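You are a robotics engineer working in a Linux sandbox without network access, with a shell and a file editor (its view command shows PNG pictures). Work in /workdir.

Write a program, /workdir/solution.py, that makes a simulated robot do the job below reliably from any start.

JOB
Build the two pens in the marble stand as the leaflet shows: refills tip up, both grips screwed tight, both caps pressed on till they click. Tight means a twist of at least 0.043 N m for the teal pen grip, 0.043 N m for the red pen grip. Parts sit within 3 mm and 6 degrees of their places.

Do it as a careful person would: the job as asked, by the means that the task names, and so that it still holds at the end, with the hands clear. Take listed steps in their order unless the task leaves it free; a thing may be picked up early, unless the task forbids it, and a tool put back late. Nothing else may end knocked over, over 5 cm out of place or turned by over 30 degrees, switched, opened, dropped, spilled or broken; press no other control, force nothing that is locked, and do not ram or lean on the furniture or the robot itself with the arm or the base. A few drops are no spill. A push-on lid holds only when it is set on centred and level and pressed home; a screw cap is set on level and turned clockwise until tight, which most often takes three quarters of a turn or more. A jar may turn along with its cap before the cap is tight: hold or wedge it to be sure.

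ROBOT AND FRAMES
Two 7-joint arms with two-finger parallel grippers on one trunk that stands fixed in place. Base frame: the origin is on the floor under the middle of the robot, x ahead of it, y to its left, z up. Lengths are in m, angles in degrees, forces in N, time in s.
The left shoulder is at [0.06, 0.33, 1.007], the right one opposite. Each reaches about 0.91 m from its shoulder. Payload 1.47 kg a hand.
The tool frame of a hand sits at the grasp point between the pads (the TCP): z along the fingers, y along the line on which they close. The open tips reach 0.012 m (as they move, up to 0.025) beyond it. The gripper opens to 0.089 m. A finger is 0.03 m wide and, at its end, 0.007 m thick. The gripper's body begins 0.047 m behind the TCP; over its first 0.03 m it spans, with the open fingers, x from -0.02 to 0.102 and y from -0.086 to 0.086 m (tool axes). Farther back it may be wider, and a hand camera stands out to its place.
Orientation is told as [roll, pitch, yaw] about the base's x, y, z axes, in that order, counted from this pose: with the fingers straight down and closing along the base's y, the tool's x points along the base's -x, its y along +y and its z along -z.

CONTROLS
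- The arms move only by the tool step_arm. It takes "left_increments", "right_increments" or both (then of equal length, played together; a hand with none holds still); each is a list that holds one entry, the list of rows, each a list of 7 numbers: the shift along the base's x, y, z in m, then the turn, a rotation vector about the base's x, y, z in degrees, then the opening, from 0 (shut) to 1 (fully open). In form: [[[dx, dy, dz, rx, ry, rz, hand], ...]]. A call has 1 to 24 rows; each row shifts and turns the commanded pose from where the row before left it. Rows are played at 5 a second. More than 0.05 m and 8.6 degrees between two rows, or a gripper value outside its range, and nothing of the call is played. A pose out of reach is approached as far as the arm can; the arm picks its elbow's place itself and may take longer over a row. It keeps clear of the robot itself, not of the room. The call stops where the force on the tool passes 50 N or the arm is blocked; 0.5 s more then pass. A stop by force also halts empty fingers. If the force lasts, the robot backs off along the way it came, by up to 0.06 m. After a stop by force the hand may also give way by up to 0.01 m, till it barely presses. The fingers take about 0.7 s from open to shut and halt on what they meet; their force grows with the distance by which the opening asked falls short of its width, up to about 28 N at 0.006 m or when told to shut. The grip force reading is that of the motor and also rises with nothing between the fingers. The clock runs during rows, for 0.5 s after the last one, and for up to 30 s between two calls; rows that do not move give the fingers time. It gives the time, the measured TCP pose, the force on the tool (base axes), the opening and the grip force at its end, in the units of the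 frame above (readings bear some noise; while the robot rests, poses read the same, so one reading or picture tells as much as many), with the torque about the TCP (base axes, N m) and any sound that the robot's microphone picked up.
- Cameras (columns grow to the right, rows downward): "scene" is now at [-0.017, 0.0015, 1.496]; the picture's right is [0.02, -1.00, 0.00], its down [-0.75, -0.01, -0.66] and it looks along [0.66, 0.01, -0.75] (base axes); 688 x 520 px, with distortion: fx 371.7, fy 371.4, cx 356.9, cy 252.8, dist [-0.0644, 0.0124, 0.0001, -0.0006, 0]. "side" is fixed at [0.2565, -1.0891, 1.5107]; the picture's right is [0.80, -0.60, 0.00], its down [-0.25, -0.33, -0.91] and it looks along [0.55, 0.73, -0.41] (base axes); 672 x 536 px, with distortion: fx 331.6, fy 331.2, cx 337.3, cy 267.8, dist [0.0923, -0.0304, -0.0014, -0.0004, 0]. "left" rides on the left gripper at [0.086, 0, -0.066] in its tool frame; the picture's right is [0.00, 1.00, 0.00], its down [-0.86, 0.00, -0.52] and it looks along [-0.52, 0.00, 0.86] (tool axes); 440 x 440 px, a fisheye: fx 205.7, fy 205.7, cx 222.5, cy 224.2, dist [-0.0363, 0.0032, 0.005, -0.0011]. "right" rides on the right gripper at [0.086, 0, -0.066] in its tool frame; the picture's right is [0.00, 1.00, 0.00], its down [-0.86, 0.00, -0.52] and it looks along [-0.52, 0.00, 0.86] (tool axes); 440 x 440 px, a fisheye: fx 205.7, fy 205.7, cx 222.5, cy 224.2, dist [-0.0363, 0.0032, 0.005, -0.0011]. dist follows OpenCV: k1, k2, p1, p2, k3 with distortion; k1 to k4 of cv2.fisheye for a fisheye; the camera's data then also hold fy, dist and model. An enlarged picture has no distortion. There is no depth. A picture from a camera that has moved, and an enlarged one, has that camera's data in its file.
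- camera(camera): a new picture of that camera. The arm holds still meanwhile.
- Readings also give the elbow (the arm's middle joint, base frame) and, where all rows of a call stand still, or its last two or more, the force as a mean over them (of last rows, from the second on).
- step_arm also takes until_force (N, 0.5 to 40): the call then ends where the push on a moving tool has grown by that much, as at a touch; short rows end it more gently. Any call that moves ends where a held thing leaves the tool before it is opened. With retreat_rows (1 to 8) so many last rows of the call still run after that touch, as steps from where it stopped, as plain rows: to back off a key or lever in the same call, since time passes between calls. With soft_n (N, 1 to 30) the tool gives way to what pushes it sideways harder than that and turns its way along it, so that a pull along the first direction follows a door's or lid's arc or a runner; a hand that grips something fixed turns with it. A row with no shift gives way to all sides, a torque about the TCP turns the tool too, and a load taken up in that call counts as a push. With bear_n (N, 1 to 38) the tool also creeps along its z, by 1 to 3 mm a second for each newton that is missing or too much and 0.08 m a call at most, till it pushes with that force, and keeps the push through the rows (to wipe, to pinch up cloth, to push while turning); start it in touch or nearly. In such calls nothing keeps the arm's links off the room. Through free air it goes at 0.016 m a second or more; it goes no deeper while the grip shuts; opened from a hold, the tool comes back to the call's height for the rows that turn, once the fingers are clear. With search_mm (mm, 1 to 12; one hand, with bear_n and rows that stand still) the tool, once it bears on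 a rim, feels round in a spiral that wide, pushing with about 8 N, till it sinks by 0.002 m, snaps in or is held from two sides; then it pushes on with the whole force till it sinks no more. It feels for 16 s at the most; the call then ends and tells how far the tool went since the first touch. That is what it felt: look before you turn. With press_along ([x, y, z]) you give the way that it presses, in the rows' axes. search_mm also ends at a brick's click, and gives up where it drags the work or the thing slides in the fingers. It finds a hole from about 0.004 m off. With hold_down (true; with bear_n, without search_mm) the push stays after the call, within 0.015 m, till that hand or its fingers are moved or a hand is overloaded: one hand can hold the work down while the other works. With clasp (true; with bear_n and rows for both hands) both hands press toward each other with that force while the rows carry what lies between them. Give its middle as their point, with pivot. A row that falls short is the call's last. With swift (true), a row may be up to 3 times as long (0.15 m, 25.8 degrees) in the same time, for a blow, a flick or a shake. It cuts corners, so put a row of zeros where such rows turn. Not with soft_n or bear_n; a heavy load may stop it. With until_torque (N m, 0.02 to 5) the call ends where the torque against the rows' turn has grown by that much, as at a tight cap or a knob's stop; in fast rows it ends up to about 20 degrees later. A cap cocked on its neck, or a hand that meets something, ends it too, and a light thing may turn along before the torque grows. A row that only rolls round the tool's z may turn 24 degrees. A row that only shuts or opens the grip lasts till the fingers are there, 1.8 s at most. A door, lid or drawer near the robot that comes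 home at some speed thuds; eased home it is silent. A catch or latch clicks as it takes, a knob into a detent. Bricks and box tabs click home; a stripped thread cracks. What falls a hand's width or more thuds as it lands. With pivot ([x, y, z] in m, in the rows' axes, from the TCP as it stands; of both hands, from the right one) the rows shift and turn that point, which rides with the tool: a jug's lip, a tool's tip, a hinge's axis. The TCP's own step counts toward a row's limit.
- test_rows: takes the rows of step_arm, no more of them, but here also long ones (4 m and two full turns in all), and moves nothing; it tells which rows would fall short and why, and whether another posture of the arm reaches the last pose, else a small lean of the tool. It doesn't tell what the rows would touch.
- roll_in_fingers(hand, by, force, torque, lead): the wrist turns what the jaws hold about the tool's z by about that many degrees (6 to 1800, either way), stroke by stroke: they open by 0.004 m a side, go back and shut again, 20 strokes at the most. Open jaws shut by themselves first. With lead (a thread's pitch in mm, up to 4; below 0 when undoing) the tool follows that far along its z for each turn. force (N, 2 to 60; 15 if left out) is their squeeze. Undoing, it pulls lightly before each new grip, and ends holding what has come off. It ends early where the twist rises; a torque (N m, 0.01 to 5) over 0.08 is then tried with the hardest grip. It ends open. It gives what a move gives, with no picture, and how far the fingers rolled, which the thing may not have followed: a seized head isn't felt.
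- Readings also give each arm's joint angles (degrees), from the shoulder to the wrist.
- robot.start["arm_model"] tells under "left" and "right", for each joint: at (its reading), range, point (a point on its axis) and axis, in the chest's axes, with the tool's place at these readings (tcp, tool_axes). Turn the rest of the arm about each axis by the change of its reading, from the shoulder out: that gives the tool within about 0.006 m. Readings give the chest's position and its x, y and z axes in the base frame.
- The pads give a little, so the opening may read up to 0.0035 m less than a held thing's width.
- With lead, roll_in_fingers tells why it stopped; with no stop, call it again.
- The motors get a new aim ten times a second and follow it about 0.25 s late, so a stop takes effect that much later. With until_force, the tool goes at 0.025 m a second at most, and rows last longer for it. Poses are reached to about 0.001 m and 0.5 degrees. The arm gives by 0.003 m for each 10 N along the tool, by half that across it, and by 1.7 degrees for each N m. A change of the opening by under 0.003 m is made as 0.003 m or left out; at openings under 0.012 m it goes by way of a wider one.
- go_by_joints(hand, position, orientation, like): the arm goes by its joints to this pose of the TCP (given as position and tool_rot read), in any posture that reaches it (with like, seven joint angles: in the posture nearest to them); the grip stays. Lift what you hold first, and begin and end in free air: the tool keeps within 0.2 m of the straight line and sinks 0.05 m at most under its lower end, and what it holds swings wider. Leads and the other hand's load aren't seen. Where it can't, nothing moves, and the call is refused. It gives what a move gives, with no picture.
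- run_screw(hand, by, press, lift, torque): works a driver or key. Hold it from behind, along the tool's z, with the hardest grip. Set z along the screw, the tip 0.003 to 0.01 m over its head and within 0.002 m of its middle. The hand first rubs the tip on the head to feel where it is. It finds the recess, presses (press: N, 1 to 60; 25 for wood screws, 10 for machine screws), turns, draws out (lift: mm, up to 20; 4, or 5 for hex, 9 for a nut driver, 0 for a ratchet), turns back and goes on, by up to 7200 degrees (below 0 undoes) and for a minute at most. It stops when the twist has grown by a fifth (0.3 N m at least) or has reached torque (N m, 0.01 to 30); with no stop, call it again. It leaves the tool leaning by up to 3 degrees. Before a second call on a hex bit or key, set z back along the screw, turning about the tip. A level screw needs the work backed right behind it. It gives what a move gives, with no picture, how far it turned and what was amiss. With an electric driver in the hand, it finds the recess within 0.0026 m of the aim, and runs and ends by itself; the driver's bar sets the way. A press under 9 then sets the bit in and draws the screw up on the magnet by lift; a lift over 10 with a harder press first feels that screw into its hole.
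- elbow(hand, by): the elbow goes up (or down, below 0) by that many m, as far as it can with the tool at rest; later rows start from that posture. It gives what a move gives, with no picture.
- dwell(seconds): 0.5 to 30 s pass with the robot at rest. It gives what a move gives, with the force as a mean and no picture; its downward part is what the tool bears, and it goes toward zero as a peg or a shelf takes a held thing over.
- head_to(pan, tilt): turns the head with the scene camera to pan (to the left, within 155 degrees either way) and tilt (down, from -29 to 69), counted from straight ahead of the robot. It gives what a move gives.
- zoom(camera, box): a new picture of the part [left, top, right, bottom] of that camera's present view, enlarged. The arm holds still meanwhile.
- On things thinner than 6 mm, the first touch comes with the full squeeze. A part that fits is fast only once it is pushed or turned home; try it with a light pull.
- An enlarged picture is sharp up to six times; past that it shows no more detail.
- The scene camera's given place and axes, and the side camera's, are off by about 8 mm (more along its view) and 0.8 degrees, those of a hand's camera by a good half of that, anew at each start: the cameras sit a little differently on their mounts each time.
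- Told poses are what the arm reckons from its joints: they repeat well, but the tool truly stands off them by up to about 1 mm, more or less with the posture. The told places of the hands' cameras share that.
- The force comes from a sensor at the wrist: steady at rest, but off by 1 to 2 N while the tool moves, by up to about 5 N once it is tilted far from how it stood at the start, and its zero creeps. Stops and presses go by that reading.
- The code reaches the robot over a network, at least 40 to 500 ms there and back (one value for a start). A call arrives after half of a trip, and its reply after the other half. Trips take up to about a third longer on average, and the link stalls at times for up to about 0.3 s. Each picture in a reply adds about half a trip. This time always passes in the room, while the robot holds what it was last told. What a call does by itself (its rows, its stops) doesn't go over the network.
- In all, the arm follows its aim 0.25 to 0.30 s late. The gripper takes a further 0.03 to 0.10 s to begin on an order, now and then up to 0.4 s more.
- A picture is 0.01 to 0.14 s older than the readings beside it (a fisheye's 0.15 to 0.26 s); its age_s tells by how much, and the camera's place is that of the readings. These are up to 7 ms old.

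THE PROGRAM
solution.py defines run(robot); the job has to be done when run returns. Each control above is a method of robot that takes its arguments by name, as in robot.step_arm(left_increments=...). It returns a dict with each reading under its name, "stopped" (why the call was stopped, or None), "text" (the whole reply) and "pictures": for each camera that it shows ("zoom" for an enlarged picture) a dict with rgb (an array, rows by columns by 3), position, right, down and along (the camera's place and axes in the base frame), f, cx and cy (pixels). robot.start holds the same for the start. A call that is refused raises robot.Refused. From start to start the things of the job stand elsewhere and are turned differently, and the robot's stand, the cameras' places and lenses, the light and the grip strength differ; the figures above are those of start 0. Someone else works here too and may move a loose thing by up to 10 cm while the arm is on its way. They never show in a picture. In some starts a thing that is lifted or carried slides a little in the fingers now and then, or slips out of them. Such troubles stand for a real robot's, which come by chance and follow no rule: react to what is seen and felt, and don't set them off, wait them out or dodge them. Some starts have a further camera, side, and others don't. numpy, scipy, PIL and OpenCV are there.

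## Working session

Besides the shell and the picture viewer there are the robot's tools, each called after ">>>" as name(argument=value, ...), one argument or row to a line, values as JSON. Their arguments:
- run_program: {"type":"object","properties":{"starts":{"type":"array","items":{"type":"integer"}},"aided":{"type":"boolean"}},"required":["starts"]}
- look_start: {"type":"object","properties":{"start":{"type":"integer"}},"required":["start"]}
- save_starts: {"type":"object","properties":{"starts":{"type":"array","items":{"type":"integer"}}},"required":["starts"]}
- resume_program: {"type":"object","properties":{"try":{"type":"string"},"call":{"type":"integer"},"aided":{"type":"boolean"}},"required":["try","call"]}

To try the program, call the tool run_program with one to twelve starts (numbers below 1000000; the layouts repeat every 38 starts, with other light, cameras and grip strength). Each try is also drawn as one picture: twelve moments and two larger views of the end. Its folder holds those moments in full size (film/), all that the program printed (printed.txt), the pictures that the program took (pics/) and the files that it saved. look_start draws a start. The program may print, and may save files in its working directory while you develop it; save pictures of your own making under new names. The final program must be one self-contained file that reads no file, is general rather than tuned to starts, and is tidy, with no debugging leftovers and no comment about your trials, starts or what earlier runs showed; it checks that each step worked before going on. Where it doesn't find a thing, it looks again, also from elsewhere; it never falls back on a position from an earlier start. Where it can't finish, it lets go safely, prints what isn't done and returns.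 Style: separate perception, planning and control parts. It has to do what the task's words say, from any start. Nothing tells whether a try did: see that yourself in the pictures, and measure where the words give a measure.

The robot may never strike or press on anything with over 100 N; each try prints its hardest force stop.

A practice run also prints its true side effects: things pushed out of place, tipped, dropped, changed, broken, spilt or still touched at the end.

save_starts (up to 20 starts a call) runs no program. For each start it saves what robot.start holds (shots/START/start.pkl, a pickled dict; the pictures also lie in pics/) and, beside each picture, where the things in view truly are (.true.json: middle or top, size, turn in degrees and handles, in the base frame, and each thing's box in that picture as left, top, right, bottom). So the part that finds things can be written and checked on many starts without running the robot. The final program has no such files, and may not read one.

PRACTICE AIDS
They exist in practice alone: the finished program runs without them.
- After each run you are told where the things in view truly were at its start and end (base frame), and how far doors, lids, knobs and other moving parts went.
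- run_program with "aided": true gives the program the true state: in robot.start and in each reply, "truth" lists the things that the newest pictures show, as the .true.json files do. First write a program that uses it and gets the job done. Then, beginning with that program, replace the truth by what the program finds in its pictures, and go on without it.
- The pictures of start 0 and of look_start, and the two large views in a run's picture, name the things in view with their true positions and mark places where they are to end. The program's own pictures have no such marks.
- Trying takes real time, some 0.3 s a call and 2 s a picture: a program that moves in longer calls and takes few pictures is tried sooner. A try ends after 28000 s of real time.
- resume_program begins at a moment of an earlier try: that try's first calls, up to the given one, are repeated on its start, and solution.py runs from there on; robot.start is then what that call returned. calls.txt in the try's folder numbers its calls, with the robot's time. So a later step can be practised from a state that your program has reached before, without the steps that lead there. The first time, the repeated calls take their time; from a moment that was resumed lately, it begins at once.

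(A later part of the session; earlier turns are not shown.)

```bash
cd /workdir; cat src/60_planning*
```

```text
# ======================================================================================
# Planning: routes through the air
# ======================================================================================

WRIST_ROOM = 0.075          # that the wrist needs round its middle


def attitude(arm, tool):
    """A tool's lean across and along the arm's plane, and its roll from that plane."""
    axes = turn(-UP * arm.bearing(tool.p)) @ tool.R
    lean = swing(-UP, axes[:, 2])
    return np.r_[turn_vector(lean)[:2], heading((lean.T @ axes)[:, 0])]


def with_attitude(arm, point, angles):
    return upright(point, arm.bearing(point)) @ Pose(np.zeros(3), turn([*angles[:2], 0]) @ tool_axes(angles[2], 0))


def in_plane(arm, point, tilt, roll=0.0):
    """A tool pose that leans straight away from the shoulder."""
    return with_attitude(arm, point, (0, -tilt, roll))


def traverse(arm, start, goal):
    """Poses from one to another that keep the tool's roll in range, and that straighten the
    wrist only with the tool in the arm's plane, where that doesn't wind the forearm up."""
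    bent_back = all(arm.posture(tool).bend < -12 for tool in (start, goal))

    def stations(tool):
        angles, direct = attitude(arm, tool), bent_back or arm.posture(tool).bend > 12
        detour = [] if direct else [angles * [0, 1, 0], np.array([0, -20, 0])]
        return [np.r_[tool.p, a] for a in [angles] + detour]

    poses, way = [start], stations(start) + stations(goal)[::-1]
    for a, b in zip(way[:-1], way[1:]):
        count = int(max(np.linalg.norm((b - a)[:3]) / 0.035, np.linalg.norm((b - a)[3:]) / 7)) + 1
        poses += [with_attitude(arm, s[:3], s[3:]) for s in np.linspace(a, b, count + 1)[1:]]
    return poses


def aloft(scene, arm, tool, opening, load=()):
    """The pose, moved as needed to be above all things, off the leaflet and within reach."""
    boxes = gripper_boxes(opening)
    lowest = tool(np.vstack([box_corners(boxes), *load]))[:, 2].min()
    tool = arm.within_reach(tool.shifted(UP * max(scene.ceiling() + 0.022 - lowest, 0)))
    while box_distances(tool.inverse(scene.leaflet_sheet()), boxes).min() < 0.02:
        tool = tool.shifted(-0.008 * EX)
    return tool


def skimming(scene, arm, tool, opening, load):
    """The pose, raised no more than the wrist, the hand and its load need to pass the things."""
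    high, points, floor = aloft(scene, arm, tool, opening, load), scene.obstacles(), scene.table + 0.008
    boxes = np.vstack([gripper_boxes(opening), [(part.min(axis=0), part.max(axis=0)) for part in load]])
    for lift in np.arange(0, high.p[2] - tool.p[2], 0.008):
        low = arm.within_reach(tool.shifted(lift * UP))
        if min(box_distances(low.inverse(points), boxes).min(), low(box_corners(boxes))[:, 2].min() - floor,
               wrist_slack(arm, low, points, floor)) > 0.022:
            return low
    return high


def wrist_slack(arm, tool, points, floor):
    """How much more room than it needs the wrist has from points and from a floor."""
    wrist = arm.posture(tool).wrist
    return min(np.linalg.norm(points - wrist, axis=1).min(), wrist[2] - floor) - WRIST_ROOM


def climb(arm, low, high):
    """Poses from a low one to one above it, which go straight up as long as the reach allows."""
    spare = min(arm.spare_reach(low), 0.012)
    heights = np.linspace(0, high.p[2] - low.p[2], 2 + int((high.p[2] - low.p[2]) / 0.03))[1:]
    bend = [np.r_[(high.p - low.p)[:2], 0] * ramp(h, 0.6 * heights[-1], heights[-1] + 1e-6) for h in heights]
    return [low] + [arm.within_reach(low.shifted(h * UP + b), spare) for h, b in zip(heights, bend)] + [high]


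def high_way(scene, arm, start, goal, opening):
    """Poses above everything, from over one pose to over another."""
    height = max(aloft(scene, arm, tool, opening).p[2] for tool in (start, goal))
    ends = [tool.raised_to(height) for tool in (start, goal)]
    return [aloft(scene, arm, tool, opening) for tool in traverse(arm, *ends)]


def low_way(scene, arm, start, goal, opening, load):
    """The same for a hand with a load, which should not have far to fall: it stays low as long as
    it can, and does its turning in front of the stand."""
    turning = goal.shifted(-max(scene.stand.inverse(goal.p)[0] + 0.09, 0) * scene.stand.R[:, 0])
    turning = start if start.near(goal, 0.05, 20) else turning.shifted(UP * (start.p[2] - goal.p[2]))
    poses = [start]
    for tool in traverse(arm, start, turning) + traverse(arm, turning, goal)[1:]:
        poses.append(skimming(scene, arm, tool.raised_to(poses[-1].p[2]), opening, load))
    return [arm.within_reach(tool.raised_to(ahead.p[2])) for tool, ahead in zip(poses[1:], poses[2:] + poses[-1:])]


def route(scene, arm, start, goal, opening, load=()):
    """The legs of a way up, across and down; load holds points of a held part in the tool frame."""
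    across = low_way(scene, arm, start, goal, opening, load) if load else high_way(scene, arm, start, goal, opening)
    return [climb(arm, start, across[0]), across, climb(arm, goal, across[-1])[::-1]]


def viewpoints(scene, arm, target, opening):
    """Tool poses aloft from which the camera sees a point at a slant, the best first."""
    options = []
    for side in (0, -30, 30, -60, 60):
        eye, tools = target - 0.14 * level(side), []
        for tilt in (30, 20):
            tool = in_plane(arm, eye, tilt)
            tool = aloft(scene, arm, tool.shifted(-(tool.R @ CAMERA_MOUNT.p) * [1, 1, 0]), opening)
            camera = tool @ CAMERA_MOUNT
            off_axis = angle_between(camera.axis, target - camera.p)
            tools.append((min(arm.strain(tool), 20) + abs(side) / 30 + max(off_axis - 45, 0) / 5, tool))
        options.append(cheapest(tools))
    return [tool for _, tool in sorted(options, key=lambda option: option[0])]


# ======================================================================================
# Planning: grasps, placings and sweeps
# ======================================================================================

MARGINS = np.array([0.001, 0.002, 0.003, 0.003, 0.004, 0.004, 0.004, 0.005, 0.005, 0.005, 0.005, 0.008])
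HOVER = 0.014               # of a part's foot over the pen, while the two are lined up
TIP_HEIGHT = 0.0013         # of the finger tips over what a low part lies on
STANDING_TILTS = {30: 0.0, 22: 0.1, 14: 0.3, 37: 0.4, 45: 1.0, 5: 1.0}      # each with its drawback
LYING_TILTS = {78: 0.0, 70: 0.2, 84: 0.3, 62: 0.6, 54: 1.3, 90: 0.6}
OPEN_TABLE = (-0.14, 0, 0)  # from the stand: where both hands get at things best
FINGER_GAPS = {0.007: 0.0, 0.0045: 0.5, 0.0027: 1.5}


class Surroundings:
    """What the hand has to keep clear of at one place."""

    def __init__(self, scene, place, floor, without):
        points = scene.obstacles(without)
        near = np.linalg.norm((points - place)[:, :2], axis=1) < 0.36
        self.points = points[near & (points[:, 2] > floor + 0.001)]
        self.floor, self.failed_grasps = floor, scene.failed_grasps

    def crowding(self, arm, tool, opening):
        """Near 0 where the hand and wrist have room, infinite where they would touch something."""
        if wrist_slack(arm, tool, self.points, self.floor) < 0:
            return np.inf
        boxes = gripper_boxes(opening)
        boxes[:2, 0, 1] -= 0.010        # the pads need room as they close, too
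        local = tool.inverse(self.points)
        local = local[(abs(local[:, 1]) < 0.11) & (abs(local[:, 0] - 0.03) < 0.11) & (local[:, 2] < 0.05)]
        heights = tool(box_corners(boxes[1:]))[:, 2].reshape(len(boxes) - 1, -1).min(axis=1) - self.floor
        slack = (np.minimum(box_distances(local, boxes).min(axis=0, initial=1), np.r_[1, heights]) - MARGINS).min()
        return np.inf if slack < 0 else 2.5 * float(ramp(-slack, -0.007, 0)) ** 2


def low_corner(kind):
    """The corner of the pads, in the tool frame, that is lowest when they hold a part upright."""
    return np.array([-PAD_HALF_WIDTH, 0, tip_reach(kind.widths[0])])


def standing_grasp(kind, azimuth, tilt, hold):
    """The tool's pose in the frame of an upright part; the pads' contact begins just above hold."""
    axes = tool_axes(azimuth, tilt)
    behind = min(PAD_HALF_WIDTH, 0.002 / np.tan(np.radians(max(tilt, 1))))
    return Pose(hold * UP - behind * level(azimuth) - axes @ low_corner(kind), axes)


def lying_grasp(kind, tilt, hold, depth):
    """The tool's pose in the frame of a lying part, whose x points down, for a tool that has
    this tilt once the part is upright. None if the pads would hardly reach the part."""
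    axes, slope = tool_axes(0, tilt), np.tan(np.radians(abs(90 - tilt)))
    along_tip, along_side = min(depth / max(slope, 1e-6), 2 * PAD_HALF_WIDTH), depth * slope
    reach = (along_tip + along_side) / 2
    if min(hold + reach, kind.shape.length - 0.002) - max(hold - reach, 0) < 0.005:
        return None
    sign = 1 if tilt <= 90 else -1
    corner = np.array([depth, 0, hold + sign * (along_tip - along_side) / 2])
    return Pose(corner - axes @ (low_corner(kind) * [-sign, 1, 1]), axes)


def grasp_families(part, lying_holds):
    """Yields (drawback, tool poses); the poses of a family hold the part in the same way.
    A part that stands on its head has none."""
    kind = part.kind
    if part.stands and part.pose.axis[2] < 0:
        return
    if part.stands:
        frame = upright(part.middle - UP * kind.shape.length / 2, part.pose.yaw)
        azimuths = range(0, 360, 60 if kind is BARRELS else 12)
        for (rank, hold), (tilt, drawback) in itertools.product(enumerate(kind.standing_holds), STANDING_TILTS.items()):
            yield drawback + 0.5 * rank, [frame @ standing_grasp(kind, a, tilt, hold) for a in azimuths]
    else:
        depths = {0.0035: 0.7} if kind.radius > 0.008 else {}
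        depths[kind.radius - TIP_HEIGHT] = 0.0
        for (rank, hold), tilt, depth in itertools.product(enumerate(lying_holds), LYING_TILTS, depths):
            grasp = lying_grasp(kind, tilt, hold, depth)
            if grasp:
                yield LYING_TILTS[tilt] + depths[depth] + 0.2 * rank, [lying(part.pose.p, part.pose.axis) @ grasp]


def release_height(kind, held):
    """How far down in the pen the hand can bring a part that it holds like this."""
    return max(kind.seat + kind.travel, kind.pad_limit - held.inverse(low_corner(kind))[2])


def lifting_strain(arm, tool, lift):
    """The strain at a pose from which the tool also has to go straight up."""
    return arm.strain(tool) if arm.spare_reach(tool.shifted(lift * UP)) > 0.004 else np.inf


def plan_placing(scene, arm, part, held, colour):
    """(cost, yaw) for the best turn in which an arm can bring a held part into a pen, or None."""
    kind, low = part.kind, release_height(part.kind, held)
    if low > kind.engaged - 0.001:
        return None
    seat = scene.in_pen(colour, low)
    around = Surroundings(scene, seat.p, scene.table, [part, *scene.pens[colour]])
    options = []
    for yaw in range(0, 360, 60 if kind is BARRELS else 10):
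        tool = seat @ upright(np.zeros(3), yaw) @ held.inverse
        cost = lifting_strain(arm, tool, kind.entry + HOVER + 0.002 - low)
        if np.isfinite(cost):
            options.append((cost + around.crowding(arm, tool, kind.widths[1] + 0.012), yaw))
    return cheapest(options)


@dataclass
class Pick:
    side: str
    part: Part
    held: Pose              # the part's pose in the tool frame
    width: float            # the most that it measures between the pads
    gap: float              # left on either side of it as the fingers come down

    @property
    def opening(self):
        return self.width + 2 * self.gap

    @property
    def tool(self):
        return self.part.pose @ self.held.inverse


def pick_options(arm, part, tools, width, around):
    """Yields (cost, Pick) for those of the tool poses at which the arm can take the part."""
    for tool in tools:
        strain = lifting_strain(arm, tool, 0.07 if part.kind.slot else 0.03)
        strain += sum(2 for failed in around.failed_grasps if tool.near(failed, 0.012, 15))
        for gap, drawback in FINGER_GAPS.items() if np.isfinite(strain) else ():
            crowding = around.crowding(arm, tool, width + 2 * gap)
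            yield strain + drawback + crowding, Pick(arm.side, part, tool.inverse @ part.pose, width, gap)
            if crowding < 0.5:
                break


def surroundings_of(scene, part):
    """What there is round a loose part, but for the pen on which it may be perched."""
    pen = [other for other in itertools.chain(*scene.pens.values()) if apart(other.pose.p, part.pose.p) < 0.004]
    return Surroundings(scene, part.middle, min(scene.support(part.middle), part.middle[2] - 0.002), [part, *pen])


def still_possible(scene, arm, pick):
    """Whether a pick has room and is in reach now that its part has been seen better."""
    return np.isfinite(arm.strain(pick.tool) + surroundings_of(scene, pick.part).crowding(arm, pick.tool, pick.opening))


def plan_pick(scene, arms, parts, colour):
    """The best way to take one of the parts so that the same hand can bring it into a pen."""
    best = (np.inf, None)
    for part in parts:
        around = surroundings_of(scene, part)
        families = sorted(grasp_families(part, part.kind.lying_holds), key=lambda family: family[0])
        for (drawback, tools), arm in itertools.product(families, arms):
            picking = drawback < best[0] and cheapest(pick_options(arm, part, tools, part.kind.widths[1], around))
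            if picking and drawback + picking[0] < best[0]:
                placing = plan_placing(scene, arm, part, picking[1].held, colour)
                if placing and drawback + picking[0] + placing[0] < best[0]:
                    best = (drawback + picking[0] + placing[0], picking[1])
    return best[1]


def carrying_grasps(part):
    """Yields (drawback, tool pose, width) of all grasps that will do for shifting a part."""
    kind, length, half_turn = part.kind, part.kind.shape.length, upright(np.zeros(3), 180)
    holds = length * (0.5 + np.array([0, 1, -1, 2, -2, 3, -3, 4, -4, 5, -5]) / 10)
    for drawback, tools in grasp_families(part, holds):
        for tool in tools + ([] if part.stands else [tools[0] @ half_turn]):
            yield drawback, tool, kind.widths[1]
    if not part.stands and 0.02 < length < 0.06:
        for side, tilt, offset in itertools.product((90, -90), (0, 20, -20), (0, 0.006, -0.006, 0.011, -0.011)):
            axes = tool_axes(heading(part.pose.axis) + side, tilt)
            height = 0.002 + PAD_HALF_WIDTH * abs(axes[2, 0]) - kind.radius
            tip = part.middle + offset * level(heading(axes[:, 0])) + height * UP
            yield 1 + abs(tilt) / 20 + 80 * abs(offset), Pose(tip - tip_reach(length) * axes[:, 2], axes), length


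def free_places(scene, part):
    """Places on the table before the stand that have room round them, the roomiest first."""
    obstacles = scene.obstacles([part])
    places = [scene.stand([x, y, 0]) for x in np.arange(-0.18, -0.09, 0.02) for y in np.arange(-0.2, 0.13, 0.02)]
    rooms = [min(np.linalg.norm((obstacles - place)[:, :2], axis=1).min(), 0.075)
             - 0.05 * apart(place, scene.stand(OPEN_TABLE)) for place in places]
    return [places[k] for k in np.argsort(rooms)[::-1][:40:3]]


def plan_putting(scene, arms, side, part, held, colour):
    """A pose on the table where a hand can put a part down; given a pen's colour, one from which
    it can be taken on to that pen."""
    arm = next(arm for arm in arms if arm.side == side)
    for place, yaw in itertools.product(free_places(scene, part), (0, 45, -45, 90, -90, 135, -135, 180)):
        if part.stands:
            rest = upright(place, part.pose.yaw + yaw)
        else:
            rest = lying(place + part.kind.radius * UP - level(yaw) * part.kind.shape.length / 2, level(yaw))
            rest = Pose(rest.p, rest.R @ lying(rest.p, part.pose.axis).R.T @ part.pose.R)
        tool, moved = rest @ held.inverse, replace(part, pose=rest)
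        if (arm.strain(tool) < 4 and Surroundings(scene, place, scene.table, [part]).crowding(arm, tool, 0.06) < 1
                and (not colour or plan_pick(scene.with_part(part, moved), arms, [moved], colour))):
            return rest
    return None


def plan_shift(scene, arms, parts, colour):
    """(Pick, resting pose) to shift a part that no hand can take straight into a pen; Nones if there is no way."""
    for part, arm in itertools.product(parts, arms):
        around = surroundings_of(scene, part)
        best = cheapest((drawback + cost, pick) for drawback, tool, width in carrying_grasps(part)
                        for cost, pick in pick_options(arm, part, [tool], width, around))
        rest = best and plan_putting(scene, arms, arm.side, part, best[1].held, colour)
        if rest:
            return best[1], rest
    return None, None


@dataclass
class Sweep:
    """A range of azimuths over which a hand can swing round a pen while it holds its top part."""
    side: str
    kind: Kind
    tilt: float
    low: float
    high: float

    @property
    def opening(self):
        return self.kind.widths[1] + 0.012

    def tool(self, foot, azimuth):
        return upright(foot) @ standing_grasp(self.kind, azimuth, self.tilt, self.kind.standing_holds[0])

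    def arc(self, tool, foot, azimuth, step):
        """Poses that swing a tool round the pen to an azimuth."""
        middle = (self.low + self.high) / 2
        by = azimuth - middle - wrap(heading(np.cross(UP, tool.R[:, 1])) - middle)
        angles = np.linspace(0, by, 2 + int(abs(by) / (step + 0.01)))
        return [tool.turned(turn(UP * angle), foot) for angle in angles[1:]]

    def stroke_for(self, clip, by):
        """The azimuths at which to grip a cap and to let it go, best with the pads off its clip."""
        options = []
        for azimuth in np.arange(self.low, self.high + 1, 2.0):
            end = np.clip(azimuth + by, self.low, self.high)
            off_centre = abs(azimuth + end - self.low - self.high) / 2
            on_clip = ramp(abs(wrap(azimuth - clip, 180)), 20, 40)
            options.append((abs(azimuth + by - end) / 25 + on_clip + off_centre / 300, azimuth, end))
        return cheapest(options)[1:]


def plan_sweep(scene, arms, part, colour):
    """The widest sweep round a pen, with the tool as upright as the reach allows."""
    around = Surroundings(scene, part.pose.p, scene.table, scene.pens[colour])
    options = []
    for arm, tilt in itertools.product(arms, (0, 8, 15, 22, 30, 37)):
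        sweep = Sweep(arm.side, part.kind, tilt, 0, 0)
        azimuths = arm.bearing(part.pose.p) + np.arange(-120, 121, 10)
        tools = [sweep.tool(part.pose.p, azimuth) for azimuth in azimuths]
        free = [arm.spare_reach(tool) > 0.014 and arm.strain(tool) < 3.5
                and around.crowding(arm, tool, sweep.opening) < 1 for tool in tools]
        for is_free, group in itertools.groupby(zip(free, azimuths), key=lambda pair: pair[0]):
            span = [azimuth for _, azimuth in group]
            if is_free and len(span) > 4:
                options.append((span[0] - span[-1] + 2 * tilt, replace(sweep, low=span[0], high=span[-1])))
    best = cheapest(options)
    if not best:
        raise Trouble(f'no hand can swing round the {colour} pen')
    return best[1]


def touching(point, azimuth, tilt):
    """The tool pose with the shut finger tips on a point: flat, or else with their lower edge."""
    axes = tool_axes(azimuth, tilt)
    return Pose(point - axes @ [0.001 - PAD_HALF_WIDTH if tilt else 0, 0, tip_reach(0)], axes)


def plan_touch(arms, point):
    """(side, tool pose) to set the shut finger tips on a point, as upright as the reach allows."""
    options = []
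    for arm, tilt in itertools.product(arms, (0, 8, 15, 22, 30, 37, 45)):
        tool = touching(point, arm.bearing(point), tilt)
        options.append((lifting_strain(arm, tool, 0.03) + tilt / 10, arm.side, tool))
    best = cheapest(options)
    if not best:
        raise Trouble('the place is out of reach')
    return best[1:]


def ways_out(scene, part, obstacles):
    """Level shifts that take a part away from the obstacles and toward the front, the best first."""
    plan = KDTree(obstacles[:, :2])

    def cost(shift):
        rooms = [plan.query((part.skin + share * shift)[:, :2])[0].min() for share in (0.25, 0.5, 0.75, 1)]
        return 0.1 * apart(part.middle + shift, scene.stand(OPEN_TABLE)) - np.minimum(rooms, 0.02).mean()

    return sorted((0.045 * level(angle) for angle in range(0, 360, 20)), key=cost)


def plan_drag(scene, arms, parts):
    """(side, tool pose, shift) to draw a part into the open with the shut finger tips set on top of it, or None."""
    for part in parts:
        around, axis = surroundings_of(scene, part), part.pose.axis
        top = np.r_[part.middle[:2], part.skin[:, 2].max()]
        for shift in ways_out(scene, part, around.points)[:4]:
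            way = unit(shift)
            lead = way * part.kind.radius if part.stands else axis * (axis @ way) * part.kind.shape.length / 2
            options = []
            for arm, aside, tilt in itertools.product(arms, range(-90, 91, 10), (15, 30, 45, 55, 62, 67)):
                tool = touching(top + 0.6 * lead * [1, 1, 0], arm.bearing(top) + aside, tilt)
                cost = lifting_strain(arm, tool, 0.03) + arm.strain(tool.shifted(shift))
                if np.isfinite(cost):
                    cost += sum(around.crowding(arm, tool.shifted(share * shift), 0) for share in (0, 0.5, 1))
                    options.append((cost, arm.side, tool, shift))
            if cheapest(options):
                return cheapest(options)[1:]
    return None
```

```bash
cd /workdir; cat src/20_shapes* src/25_world* src/45_closeup*
```

```text
# ======================================================================================
# Shapes of the things and of the gripper
# ======================================================================================

@dataclass(frozen=True)
class Band:
    """A slice of a thing along its z axis: a cone or tube, round or hexagonal."""
    z0: float
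    z1: float
    r0: float
    r1: float
    bore: float = 0.0
    hexagonal: bool = False

    def contains(self, points):
        x, y, z = np.moveaxis(points, -1, 0)
        radius = np.hypot(x, y)
        outward = np.maximum(abs(y), 0.5 * abs(y) + 0.866 * abs(x)) if self.hexagonal else radius
        limit = self.r0 + (self.r1 - self.r0) * (z - self.z0) / (self.z1 - self.z0)
        return (z > self.z0) & (z < self.z1) & (outward < limit - 1e-4) & (radius >= self.bore)

    def skin(self, spacing=0.004):
        shares = np.linspace(0, 1, 2 + int((self.z1 - self.z0) / spacing))
        around = np.array([level(a) * (1.155 if self.hexagonal and a % 60 == 0 else 1) for a in range(0, 360, 30)])
        return np.vstack([(self.r0 + s * (self.r1 - self.r0)) * around + (self.z0 + s * (self.z1 - self.z0)) * UP
                          for s in shares])


@dataclass(frozen=True)
class Block:
    """A box between two corners."""
    low: tuple
    high: tuple

    def contains(self, points):
        return np.all((points > np.array(self.low) + 2e-4) & (points < np.array(self.high) - 2e-4), axis=-1)

    def skin(self, spacing=0.005):
        x, y, z = (np.linspace(a, b, 2 + int((b - a) / spacing)) for a, b in zip(self.low, self.high))
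        grid = np.stack(np.meshgrid(x, y, z, indexing='ij'), -1)
        inside = np.zeros(grid.shape[:3], bool)
        inside[1:-1, 1:-1, :-1] = True
        return grid[~inside]

    def outline(self):
        """The edges round the top."""
        (x0, y0, _), (x1, y1, z) = self.low, self.high
        return polygon([(x0, y0, z), (x1, y0, z), (x1, y1, z), (x0, y1, z)])

    def uprights(self):
        return tuple((np.r_[corner[:2], self.low[2]], corner) for corner, _ in self.outline())


@dataclass(frozen=True, eq=False)
class Shape:
    """A thing in its own frame. A part has its origin at its foot, and its z axis points to
    the end that is on top in the finished pen."""
    body: tuple
    circles: tuple = ()     # (radius, height[, x, y]) of round edges that show in a picture
    flanks: tuple = ()      # bands whose outline shows in a picture
    lines: tuple = ()       # (start, end) of straight edges that show in a picture
    painted: tuple = ()     # (band, tint) of what is coloured; no tint stands for the pen's colour

    def contains(self, points):
        return np.any([piece.contains(points) for piece in self.body], axis=0)

    @cached_property
    def skin(self):
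        """Points spread over the outside."""
        return np.vstack([piece.skin() for piece in self.body])

    @cached_property
    def length(self):
        return float(self.skin[:, 2].max())

    def edges(self, eye, spacing):
        """Points and tangents of the edges, as seen from an eye in the thing's frame."""
        points, tangents = [], []
        for radius, height, *middle in self.circles:
            a = np.linspace(0, 2 * np.pi, int(np.clip(2 * np.pi * radius / spacing, 12, 100)), False)
            points.append(np.c_[radius * np.cos(a), radius * np.sin(a), 0 * a] + [*(middle or (0, 0)), height])
            tangents.append(np.c_[-np.sin(a), np.cos(a), 0 * a])
        lines = list(self.lines)
        for band in self.flanks:
            slope = (band.r1 - band.r0) / (band.z1 - band.z0)
            cosine = (band.r0 + slope * (eye[2] - band.z0)) / max(np.hypot(*eye[:2]), 1e-9)
            if abs(cosine) < 1:
                for sign in (-1, 1):
                    out = level(heading(eye) + sign * np.degrees(np.arccos(cosine)))
                    lines.append((band.r0 * out + band.z0 * UP, band.r1 * out + band.z1 * UP))
        for start, end in lines:
            seen_length = np.linalg.norm(np.cross(end - start, unit(eye - (start + end) / 2)))
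            count = int(np.clip(seen_length / spacing, 2, 40))
            points.append(start + np.outer((np.arange(count) + 0.5) / count, end - start))
            tangents.append(np.tile(unit(end - start), (count, 1)))
        return np.vstack(points), np.vstack(tangents)

    def paint(self, eye, colour):
        """(tint, points that face the eye) for each coloured band."""
        return [(tint or colour, np.array([1.02 * band.r0 * level(heading(eye) + a) + z * UP for a in (-40, -20, 20, 40)
                                           for z in np.linspace(band.z0, band.z1, 9)[1:-1]]))
                for band, tint in self.painted]


def polygon(corners):
    corners = np.array(corners, float)
    return tuple(zip(corners, np.roll(corners, -1, axis=0)))


def hexagon(apothem, height):
    return polygon([apothem / 0.866 * level(60 * k) + height * UP for k in range(6)])


SHOULDER = 0.088            # height of a barrel's shoulder, on which the ring rests
HEX_BODY = Band(0, SHOULDER, 0.0085, 0.0085, hexagonal=True)
NECK = Band(SHOULDER, 0.096, 0.0068, 0.0068, 0.0053)
NECK_RIMS = ((0.00533, NECK.z1), (0.00625, NECK.z1))
BARREL = Shape((HEX_BODY, NECK), NECK_RIMS, (NECK,),
               hexagon(0.0085, SHOULDER) + hexagon(0.0085, 0)
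               + tuple((a, a + SHOULDER * UP) for a, _ in hexagon(0.0085, 0)), ((HEX_BODY, None),))
BARREL_TOP = Shape(BARREL.body, NECK_RIMS, (), hexagon(0.0085, SHOULDER))

RING_BAND = Band(0, 0.008, 0.0093, 0.0093, 0.0075)
RING = Shape((RING_BAND,), ((0.0093, 0.008), (0.0075, 0.008), (0.0093, 0.0)), (RING_BAND,))

REFILL_BANDS = (Band(0, 0.103, 0.003, 0.003), Band(0.103, 0.107, 0.003, 0.0012),
                Band(0.107, 0.123, 0.0012, 0.0012), Band(0.123, 0.126, 0.0012, 0.0005))
PLUG = Band(0, 0.0115, 0.003, 0.003)
REFILL = Shape(REFILL_BANDS, ((0.003, PLUG.z0), (0.003, PLUG.z1)), REFILL_BANDS, (), ((PLUG, 'blue'),))

GRIP_BANDS = (Band(0, 0.007, 0.005, 0.005), Band(0.007, 0.0085, 0.0083, 0.0076),
              Band(0.0085, 0.0285, 0.00595, 0.00595), Band(0.0285, 0.038, 0.00595, 0.00295))
GRIP = Shape(GRIP_BANDS, ((0.0082, 0.0079), (0.00755, 0.0085), (0.006, 0.0285), (0.0029, 0.038), (0.0018, 0.038)),
             GRIP_BANDS[:1] + GRIP_BANDS[2:], (), ((GRIP_BANDS[2], None),))

CAP_BANDS = (Band(0, 0.044, 0.0085, 0.0085), Band(0.044, 0.0465, 0.0085, 0.0085), Band(0.0465, 0.048, 0.0085, 0.005))
CAP = Shape(CAP_BANDS, ((0.0085, 0.0), (0.0085, 0.044), (0.0085, 0.0465)), CAP_BANDS[:1], (),
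            ((CAP_BANDS[0], None), (CAP_BANDS[1], 'gold')))
CLIP_BAR = Block((0.0085, -0.00175, 0.013), (0.0106, 0.00175, 0.0455))      # on the cap's +x side
CLIP = Shape(CAP_BANDS + (CLIP_BAR,), (), (), CLIP_BAR.outline() + CLIP_BAR.uprights()[1:3])

# The stand, rack, board and leaflet have their origins on the table and x toward their backs.
STAND_TOP = 0.040
SOCKET_FLOOR = 0.008
SOCKET_PLACES = {'teal': 0.045 * EY, 'red': -0.045 * EY}
COLLAR = 0.015
STAND_BLOCK = Block((-0.040, -0.085, 0), (0.040, 0.085, STAND_TOP))
STAND = Shape((STAND_BLOCK,), tuple((COLLAR, STAND_TOP, *p[:2]) for p in SOCKET_PLACES.values()), (),
              STAND_BLOCK.outline())
SOCKET = Shape((Band(-0.001, 0, COLLAR, COLLAR, COLLAR),), ((COLLAR, 0.0),), (), hexagon(0.0088, 0))

RACK_BLOCK = Block((-0.080, -0.048, 0), (0.080, 0.048, 0.028))
RACK = Shape((RACK_BLOCK,), (), (), RACK_BLOCK.outline())

PEG_TOPS = tuple((x, y, z) for x, z in ((-0.030, 0.015), (0.030, 0.024)) for y in (-0.026, 0.026))
BOARD_BLOCK = Block((-0.055, -0.048, 0), (0.055, 0.048, 0.012))
BOARD = Shape((BOARD_BLOCK, *(Block((x - 0.005, y - 0.005, 0.012), (x + 0.005, y + 0.005, z)) for x, y, z in PEG_TOPS)),
              tuple((0.0055, z, x, y) for x, y, z in PEG_TOPS), (), BOARD_BLOCK.outline())

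LEAFLET_TOP = np.array([0.13, 0, 0.265])    # the sheet leans back from its lower edge to here
LEAFLET_CORNERS = [-0.21 * EY + 0.6 * LEAFLET_TOP, -0.21 * EY, 0.21 * EY, 0.21 * EY + 0.6 * LEAFLET_TOP]
LEAFLET_SHEET = np.array([s * LEAFLET_TOP + y * EY
                          for s in np.linspace(0, 1, 21) for y in np.linspace(-0.21, 0.21, 36)])
LEAFLET = Shape((Block((0, -0.21, 0), (0.193, 0.21, 0.001)),), (), (), polygon(LEAFLET_CORNERS)[:3])

FULL_OPENING = 0.089
PAD_HALF_WIDTH = 0.016
CAMERA_MOUNT = Pose(np.array([0.086, 0, -0.066]),
                    np.array([[0, 1, 0], [-0.8562, 0, -0.5167], [-0.5167, 0, 0.8562]]).T)


def tip_reach(opening):
    """How far the finger tips stand beyond the TCP; the linkage swings them as they open."""
    return np.sqrt(0.055 ** 2 - (opening / 2 - 0.009) ** 2) - 0.030


def gripper_boxes(opening):
    """The hand as boxes (low corner, high corner) in the tool frame, mirrored in y."""
    pad, tip = opening / 2, tip_reach(opening)
    knuckle = 0.062 + 0.27 * opening
    return np.array([
        [(-0.016, pad, tip - 0.010), (0.016, pad + 0.007, tip)],
        [(-0.016, pad, tip - 0.042), (0.016, pad + 0.013, tip - 0.010)],
        [(-0.014, pad + 0.002, -0.047), (0.014, pad + 0.022, tip - 0.042)],
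        [(-0.014, pad + 0.002, -0.050), (0.014, knuckle - 0.012, tip - 0.052)],
        [(-0.014, 0.030, -0.085), (0.014, knuckle, tip - 0.062)],
        [(-0.020, 0, -0.062), (0.030, 0.052, -0.047)],
        [(-0.026, 0, -0.085), (0.034, 0.052, -0.062)],
        [(-0.038, 0, -0.160), (0.038, 0.052, -0.085)],
        [(-0.056, 0, -0.127), (-0.030, 0.019, -0.083)],
        [(0.030, 0, -0.130), (0.080, 0.010, -0.070)],
        [(0.068, 0, -0.098), (0.110, 0.020, -0.058)],
        [(-0.050, 0, -0.300), (0.050, 0.050, -0.160)]])


def box_distances(points, boxes):
    """Distances of tool-frame points from each of the mirrored boxes."""
    points = np.array(points, np.float32)
    points[..., 1] = abs(points[..., 1])
    low, high = boxes.astype(np.float32).transpose(1, 2, 0)
    gaps = [np.maximum(low[k] - points[..., k, None], points[..., k, None] - high[k]) for k in range(3)]
    return np.sqrt(sum(np.maximum(gap, 0) ** 2 for gap in gaps))


def box_corners(boxes):
    return np.array([(x, side * y, z) for box in boxes for x in box[:, 0] for y in box[:, 1]
                     for z in box[:, 2] for side in (-1, 1)])


# ======================================================================================
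# What is known of the parts and where things are
# ======================================================================================

@dataclass(frozen=True, eq=False)
class Kind:
    """One kind of pen part. Heights in the pen count from the socket's floor."""
    name: str
    shape: Shape
    widths: tuple           # least and most between the pads
    seat: float             # height of its foot in the finished pen
    entry: float            # height at which its foot meets the pen on the way down
    engaged: float          # with its foot lower than this it may be let go
    pad_limit: float        # the pads that bring it have to stay above this height
    standing_holds: tuple   # heights on the part for the pads' lowest corner, the best first
    lying_holds: tuple      # the same for the middle of the pads, when it lies
    coloured: bool = False
    slot: tuple = ()        # x and z of its foot in the rack
    travel: float = 0.0     # how far above its seat it rests until it is screwed or pressed

    @property
    def radius(self):
        return self.widths[0] / 2


BARRELS = Kind('barrel', BARREL, (0.017, 0.0197), 0.0, 0.032, 0.014, 0.035, (0.067, 0.076, 0.052),
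               (0.066, 0.054, 0.042), True, (0.055, 0.006))
RINGS = Kind('ring', RING, (0.0186, 0.019), SHOULDER, NECK.z1, 0.0925, 0.089, (0.0015,), (0.014,))
REFILLS = Kind('refill', REFILL, (0.006, 0.006), 0.005, NECK.z1, 0.060, 0.0975, (0.088, 0.075),
               (0.086, 0.072, 0.058), False, (0.0, 0.006))
GRIPS = Kind('grip', GRIP, (0.0115, 0.0122), 0.089, 0.131, 0.0945, 0.0975, (0.011,), (0.027, 0.031), True,
             (-0.055, 0.021), 0.003)
CAPS = Kind('cap', CAP, (0.017, 0.0192), 0.098, 0.131, 0.116, 0.0975, (0.016,),
            (0.026, 0.021, 0.031, 0.016, 0.036, 0.011, 0.040), True, (), 0.002)
KINDS = (BARRELS, RINGS, REFILLS, GRIPS, CAPS)      # in the leaflet's order
RACK_COLUMNS = (0.026, -0.026)


@dataclass(eq=False)
class Part:
    kind: Kind
    colour: str             # None for rings and refills, which suit either pen
    pose: Pose

    @property
    def middle(self):
        return self.pose.at(self.kind.shape.length / 2)

    @property
    def stands(self):
        return self.pose.stands

    @property
    def skin(self):
        return self.pose(self.kind.shape.skin)


class Scene:
    """The poses of the things on the table; None for one that has not been seen."""

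    def __init__(self):
        self.stand = self.leaflet = self.rack = self.board = None
        self.loose, self.in_hand = [], []
        self.pens = {colour: [] for colour in COLOURS}
        self.failed_grasps = []

    @property
    def table(self):
        return self.stand.p[2]

    def in_pen(self, colour, height):
        """The pose of a part whose foot is at this height in a pen."""
        return self.stand @ upright(SOCKET_PLACES[colour] + (SOCKET_FLOOR + height) * UP)

    def move_stand(self, pose):
        for part in itertools.chain(*self.pens.values()):
            part.pose = pose @ self.stand.inverse @ part.pose
        self.stand = pose

    def has(self, kind, colour):
        return any(part.kind is kind for part in self.pens[colour])

    def supply(self, kind, colour):
        return [part for part in self.loose if part.kind is kind and part.colour in (colour, None)]

    def missing(self, kind, colour=None):
        """How many parts of a kind, or of that colour, are neither in a pen, nor in a hand, nor found."""
        pens = [colour] if colour else COLOURS
        found = [part for part in self.loose + self.in_hand if part.kind is kind and colour in (None, part.colour)]
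        return sum(not self.has(kind, pen) for pen in pens) - len(found)

    def with_part(self, old, new):
        """A copy of the scene in which one loose part is another."""
        scene = copy.copy(self)
        scene.loose = [new if part is old else part for part in self.loose]
        return scene

    def fixtures(self):
        return [(shape, pose) for shape, pose in ((STAND, self.stand), (RACK, self.rack), (BOARD, self.board)) if pose]

    def solids(self, without=()):
        parts = self.loose + [part for pen in self.pens.values() for part in pen]
        return self.fixtures() + [(part.kind.shape, part.pose) for part in parts if part not in without]

    def leaflet_sheet(self):
        """Points on the leaflet; while it is unseen, wherever it may be behind the stand."""
        if self.leaflet:
            return self.leaflet(LEAFLET_SHEET)
        return self.stand(LEAFLET_SHEET + 0.06 * EX)

    def obstacles(self, without=()):
        return np.vstack([pose(shape.skin) for shape, pose in self.solids(without)] + [self.leaflet_sheet()])

    def ceiling(self):
        """The height above which nothing but the leaflet stands, even with the next parts in the pens."""
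        coming = KINDS[:1 + max(2, *map(len, self.pens.values()))]
        return max([pose(shape.skin)[:, 2].max() for shape, pose in self.solids()]
                   + [self.table + SOCKET_FLOOR + kind.seat + kind.travel + kind.shape.length for kind in coming])

    def support(self, point):
        """The height of what a thing at this place would rest on."""
        tops = [shape.body[0].high[2] for shape, pose in self.fixtures()
                if shape.body[0].contains(np.r_[pose.inverse(point)[:2], 0.005])]
        return self.table + max(tops, default=0.0)


# ======================================================================================
# Perception: measuring from close by
# ======================================================================================

def find_sockets(view, stand):
    """Fits of both sockets in one view of a camera that may be a little off its told place."""
    freedoms = shifts(0.016) + [along_sight(view, stand.at(STAND_TOP), 0.02, 0.02), Freedom(UP, 0, 3, stand.p)]
    stand = fit_shape([view], STAND, stand, freedoms).pose
    guesses = [stand @ upright(SOCKET_PLACES[colour] + STAND_TOP * UP) for colour in COLOURS]
    return [fit_shape([view], SOCKET, guess, shifts(0.003, 0.008) + [along_sight(view, guess.p, 0.006, 0.02)])
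            for guess in guesses]


def refind(view, scene, part, span):
    """The pose of a loose part that is about where it was last seen, or None."""
    kind, others = part.kind, scene.solids([part])
    shape = BARREL_TOP if kind is BARRELS and part.stands else kind.shape
    colour = None if part.stands else 'blue' if kind is REFILLS else part.colour

    def fit_at_height(guess):
        spin = [Freedom(UP, 6, 8, guess.at(shape.length / 2))] if kind is BARRELS or not part.stands else []
        return fit_shape([view], shape, guess, shifts(span) + [Freedom(UP, 0, 0.0004)] + spin, others, colour)

    fit = fit_at_height(part.pose)
    if not part.stands:
        middle = fit.pose.at(shape.length / 2)
        leaning = fit_shape([view], shape, fit.pose, shifts(0.001, 0.003) + [
            along_sight(view, middle, 0.008, 0.006), Freedom(UP, 0, 5, middle),
            Freedom(unit(np.cross(UP, fit.pose.axis)), 24, 15, middle)], others, colour)
        if leaning.quality > fit.quality + 0.06 and not leaning.pose.near(fit.pose, 0.005, 5):
            fit = best_fit([fit, fit_at_height(resting(scene, kind, leaning.pose))], -1)
        fit = leaning if leaning.quality > max(fit.quality + 0.2, 0.7) else fit
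    coloured = part.stands or not part.colour or tint_of([view], shape, fit.pose, colour, others) > 0.15
    return fit.pose if fit.quality > 0.5 and coloured else None


def find_in_hand(views, kind, guess, solids):
    """The pose of a held, upright part, which may have slid or swung between the pads."""
    tool = views[0].tool
    across, forward = tool.R[:, 1], unit(np.cross(UP, tool.R[:, 1]))
    pivot = guess.at(guess.inverse(tool.at(0.012))[2])
    swinging = 2.0 if kind.shape.length > 0.04 else 0.5
    always = [Freedom(across, 0.0012, 0.001), Freedom(forward, 0, 0.5, pivot)]
    always += [Freedom(UP, 0, 2, pivot)] if kind is BARRELS else []
    colour = 'blue' if kind is REFILLS else None
    firm, slid = (fit_shape(views, kind.shape, guess, always + freedoms, solids, colour) for freedoms in (
        [Freedom(forward, 0.0015, 0.002), Freedom(UP, 0, 0.0002), Freedom(across, swinging, swinging, pivot)],
        [Freedom(forward, 0.003, 0.002), Freedom(UP, 0.012, 0.006), Freedom(across, 8, 5, pivot)]))
    moved = not slid.pose.near(firm.pose, 0.0025, 2) and slid.quality > firm.quality + 0.09
    fit = slid if moved or firm.quality < 0.45 else firm
    return fit.pose if fit.quality > 0.45 else None


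def find_pen(view, scene, colour, feature, solids):
    """Where a pen's axis passes through its socket, its barrel's top or its ring, or None."""
    height = {SOCKET: STAND_TOP - SOCKET_FLOOR, BARREL_TOP: 0.0, RING: RINGS.seat}[feature]
    guess = scene.in_pen(colour, height)
    own = [part for part in scene.pens[colour] if part.kind.shape.body == feature.body]
    freedoms = shifts(0.004) + [Freedom(UP, 0, 0.0003)]
    freedoms += [Freedom(UP, 4, 4, guess.p)] if feature is BARREL_TOP else []
    fit = fit_shape([view], feature, guess, freedoms, scene.solids(own) + list(solids))
    return fit.pose.p - height * UP if fit.quality > 0.45 else None


def find_top_part(view, scene, part):
    """The foot of the top part of a pen, which leans as far as its socket lets it, or None."""
    fit = fit_shape([view], part.kind.shape, part.pose, shifts(0.004) + [Freedom(UP, 0, 0.0004)], scene.solids([part]))
    return fit.pose.p if fit.quality > 0.45 else None


def find_on_pen(view, scene, colour, kind):
    """How high the foot of a part stands in a pen, or None if it isn't seen there."""
    feature = {BARRELS: SOCKET, RINGS: BARREL_TOP, REFILLS: BARREL_TOP}.get(kind, RING)
    expected = scene.in_pen(colour, kind.seat)
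    own = [part for part in scene.pens[colour] if part.kind is kind]
    floor = find_pen(view, scene, colour, feature, [] if own else [(kind.shape, expected)])
    if floor is None:
        return None
    guess = Pose(floor + (kind.seat + 0.003) * UP, expected.R)
    sideways = unit(np.cross(UP, guess.p - view.camera.p))
    freedoms = [Freedom(UP, 0.007, 0.02), Freedom(sideways, 0.001, 0.001)]
    freedoms += [Freedom(UP, 4, 4, guess.p)] if kind is BARRELS else []
    fit = fit_shape([view], kind.shape, guess, freedoms, scene.solids(own))
    return fit.pose.p[2] - floor[2] if fit.quality > 0.56 else None


def find_clip(view, cap, colour):
    """The heading of the clip of an upright cap; if none is seen, it is on the far side."""
    toward_eye = heading(view.camera.p - cap.p)
    options = []
    for yaw in toward_eye + np.arange(-110, 111, 2):
        pose = upright(cap.p, yaw)
        points, normals = visible_edges(view, CLIP, pose, ())
        bar = pose([(CLIP_BAR.high[0], 0, z) for z in np.linspace(0.016, 0.040, 12)])
        tints = [sample(view.tints[tint], view.project(bar)).mean() for tint in (colour, 'wood')]
        if len(points) > 12:
            merit = edge_merit(*view.contrast(view.project(points), normals, 1.2)).mean()
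            options.append((0.4 * tints[0] - 0.2 * tints[1] - merit, pose))
    cost, pose = cheapest(options)
    return fit_shape([view], CLIP, pose, [Freedom(UP, 0, 4, pose.p)]).pose.yaw if cost < -0.6 else toward_eye + 180
```

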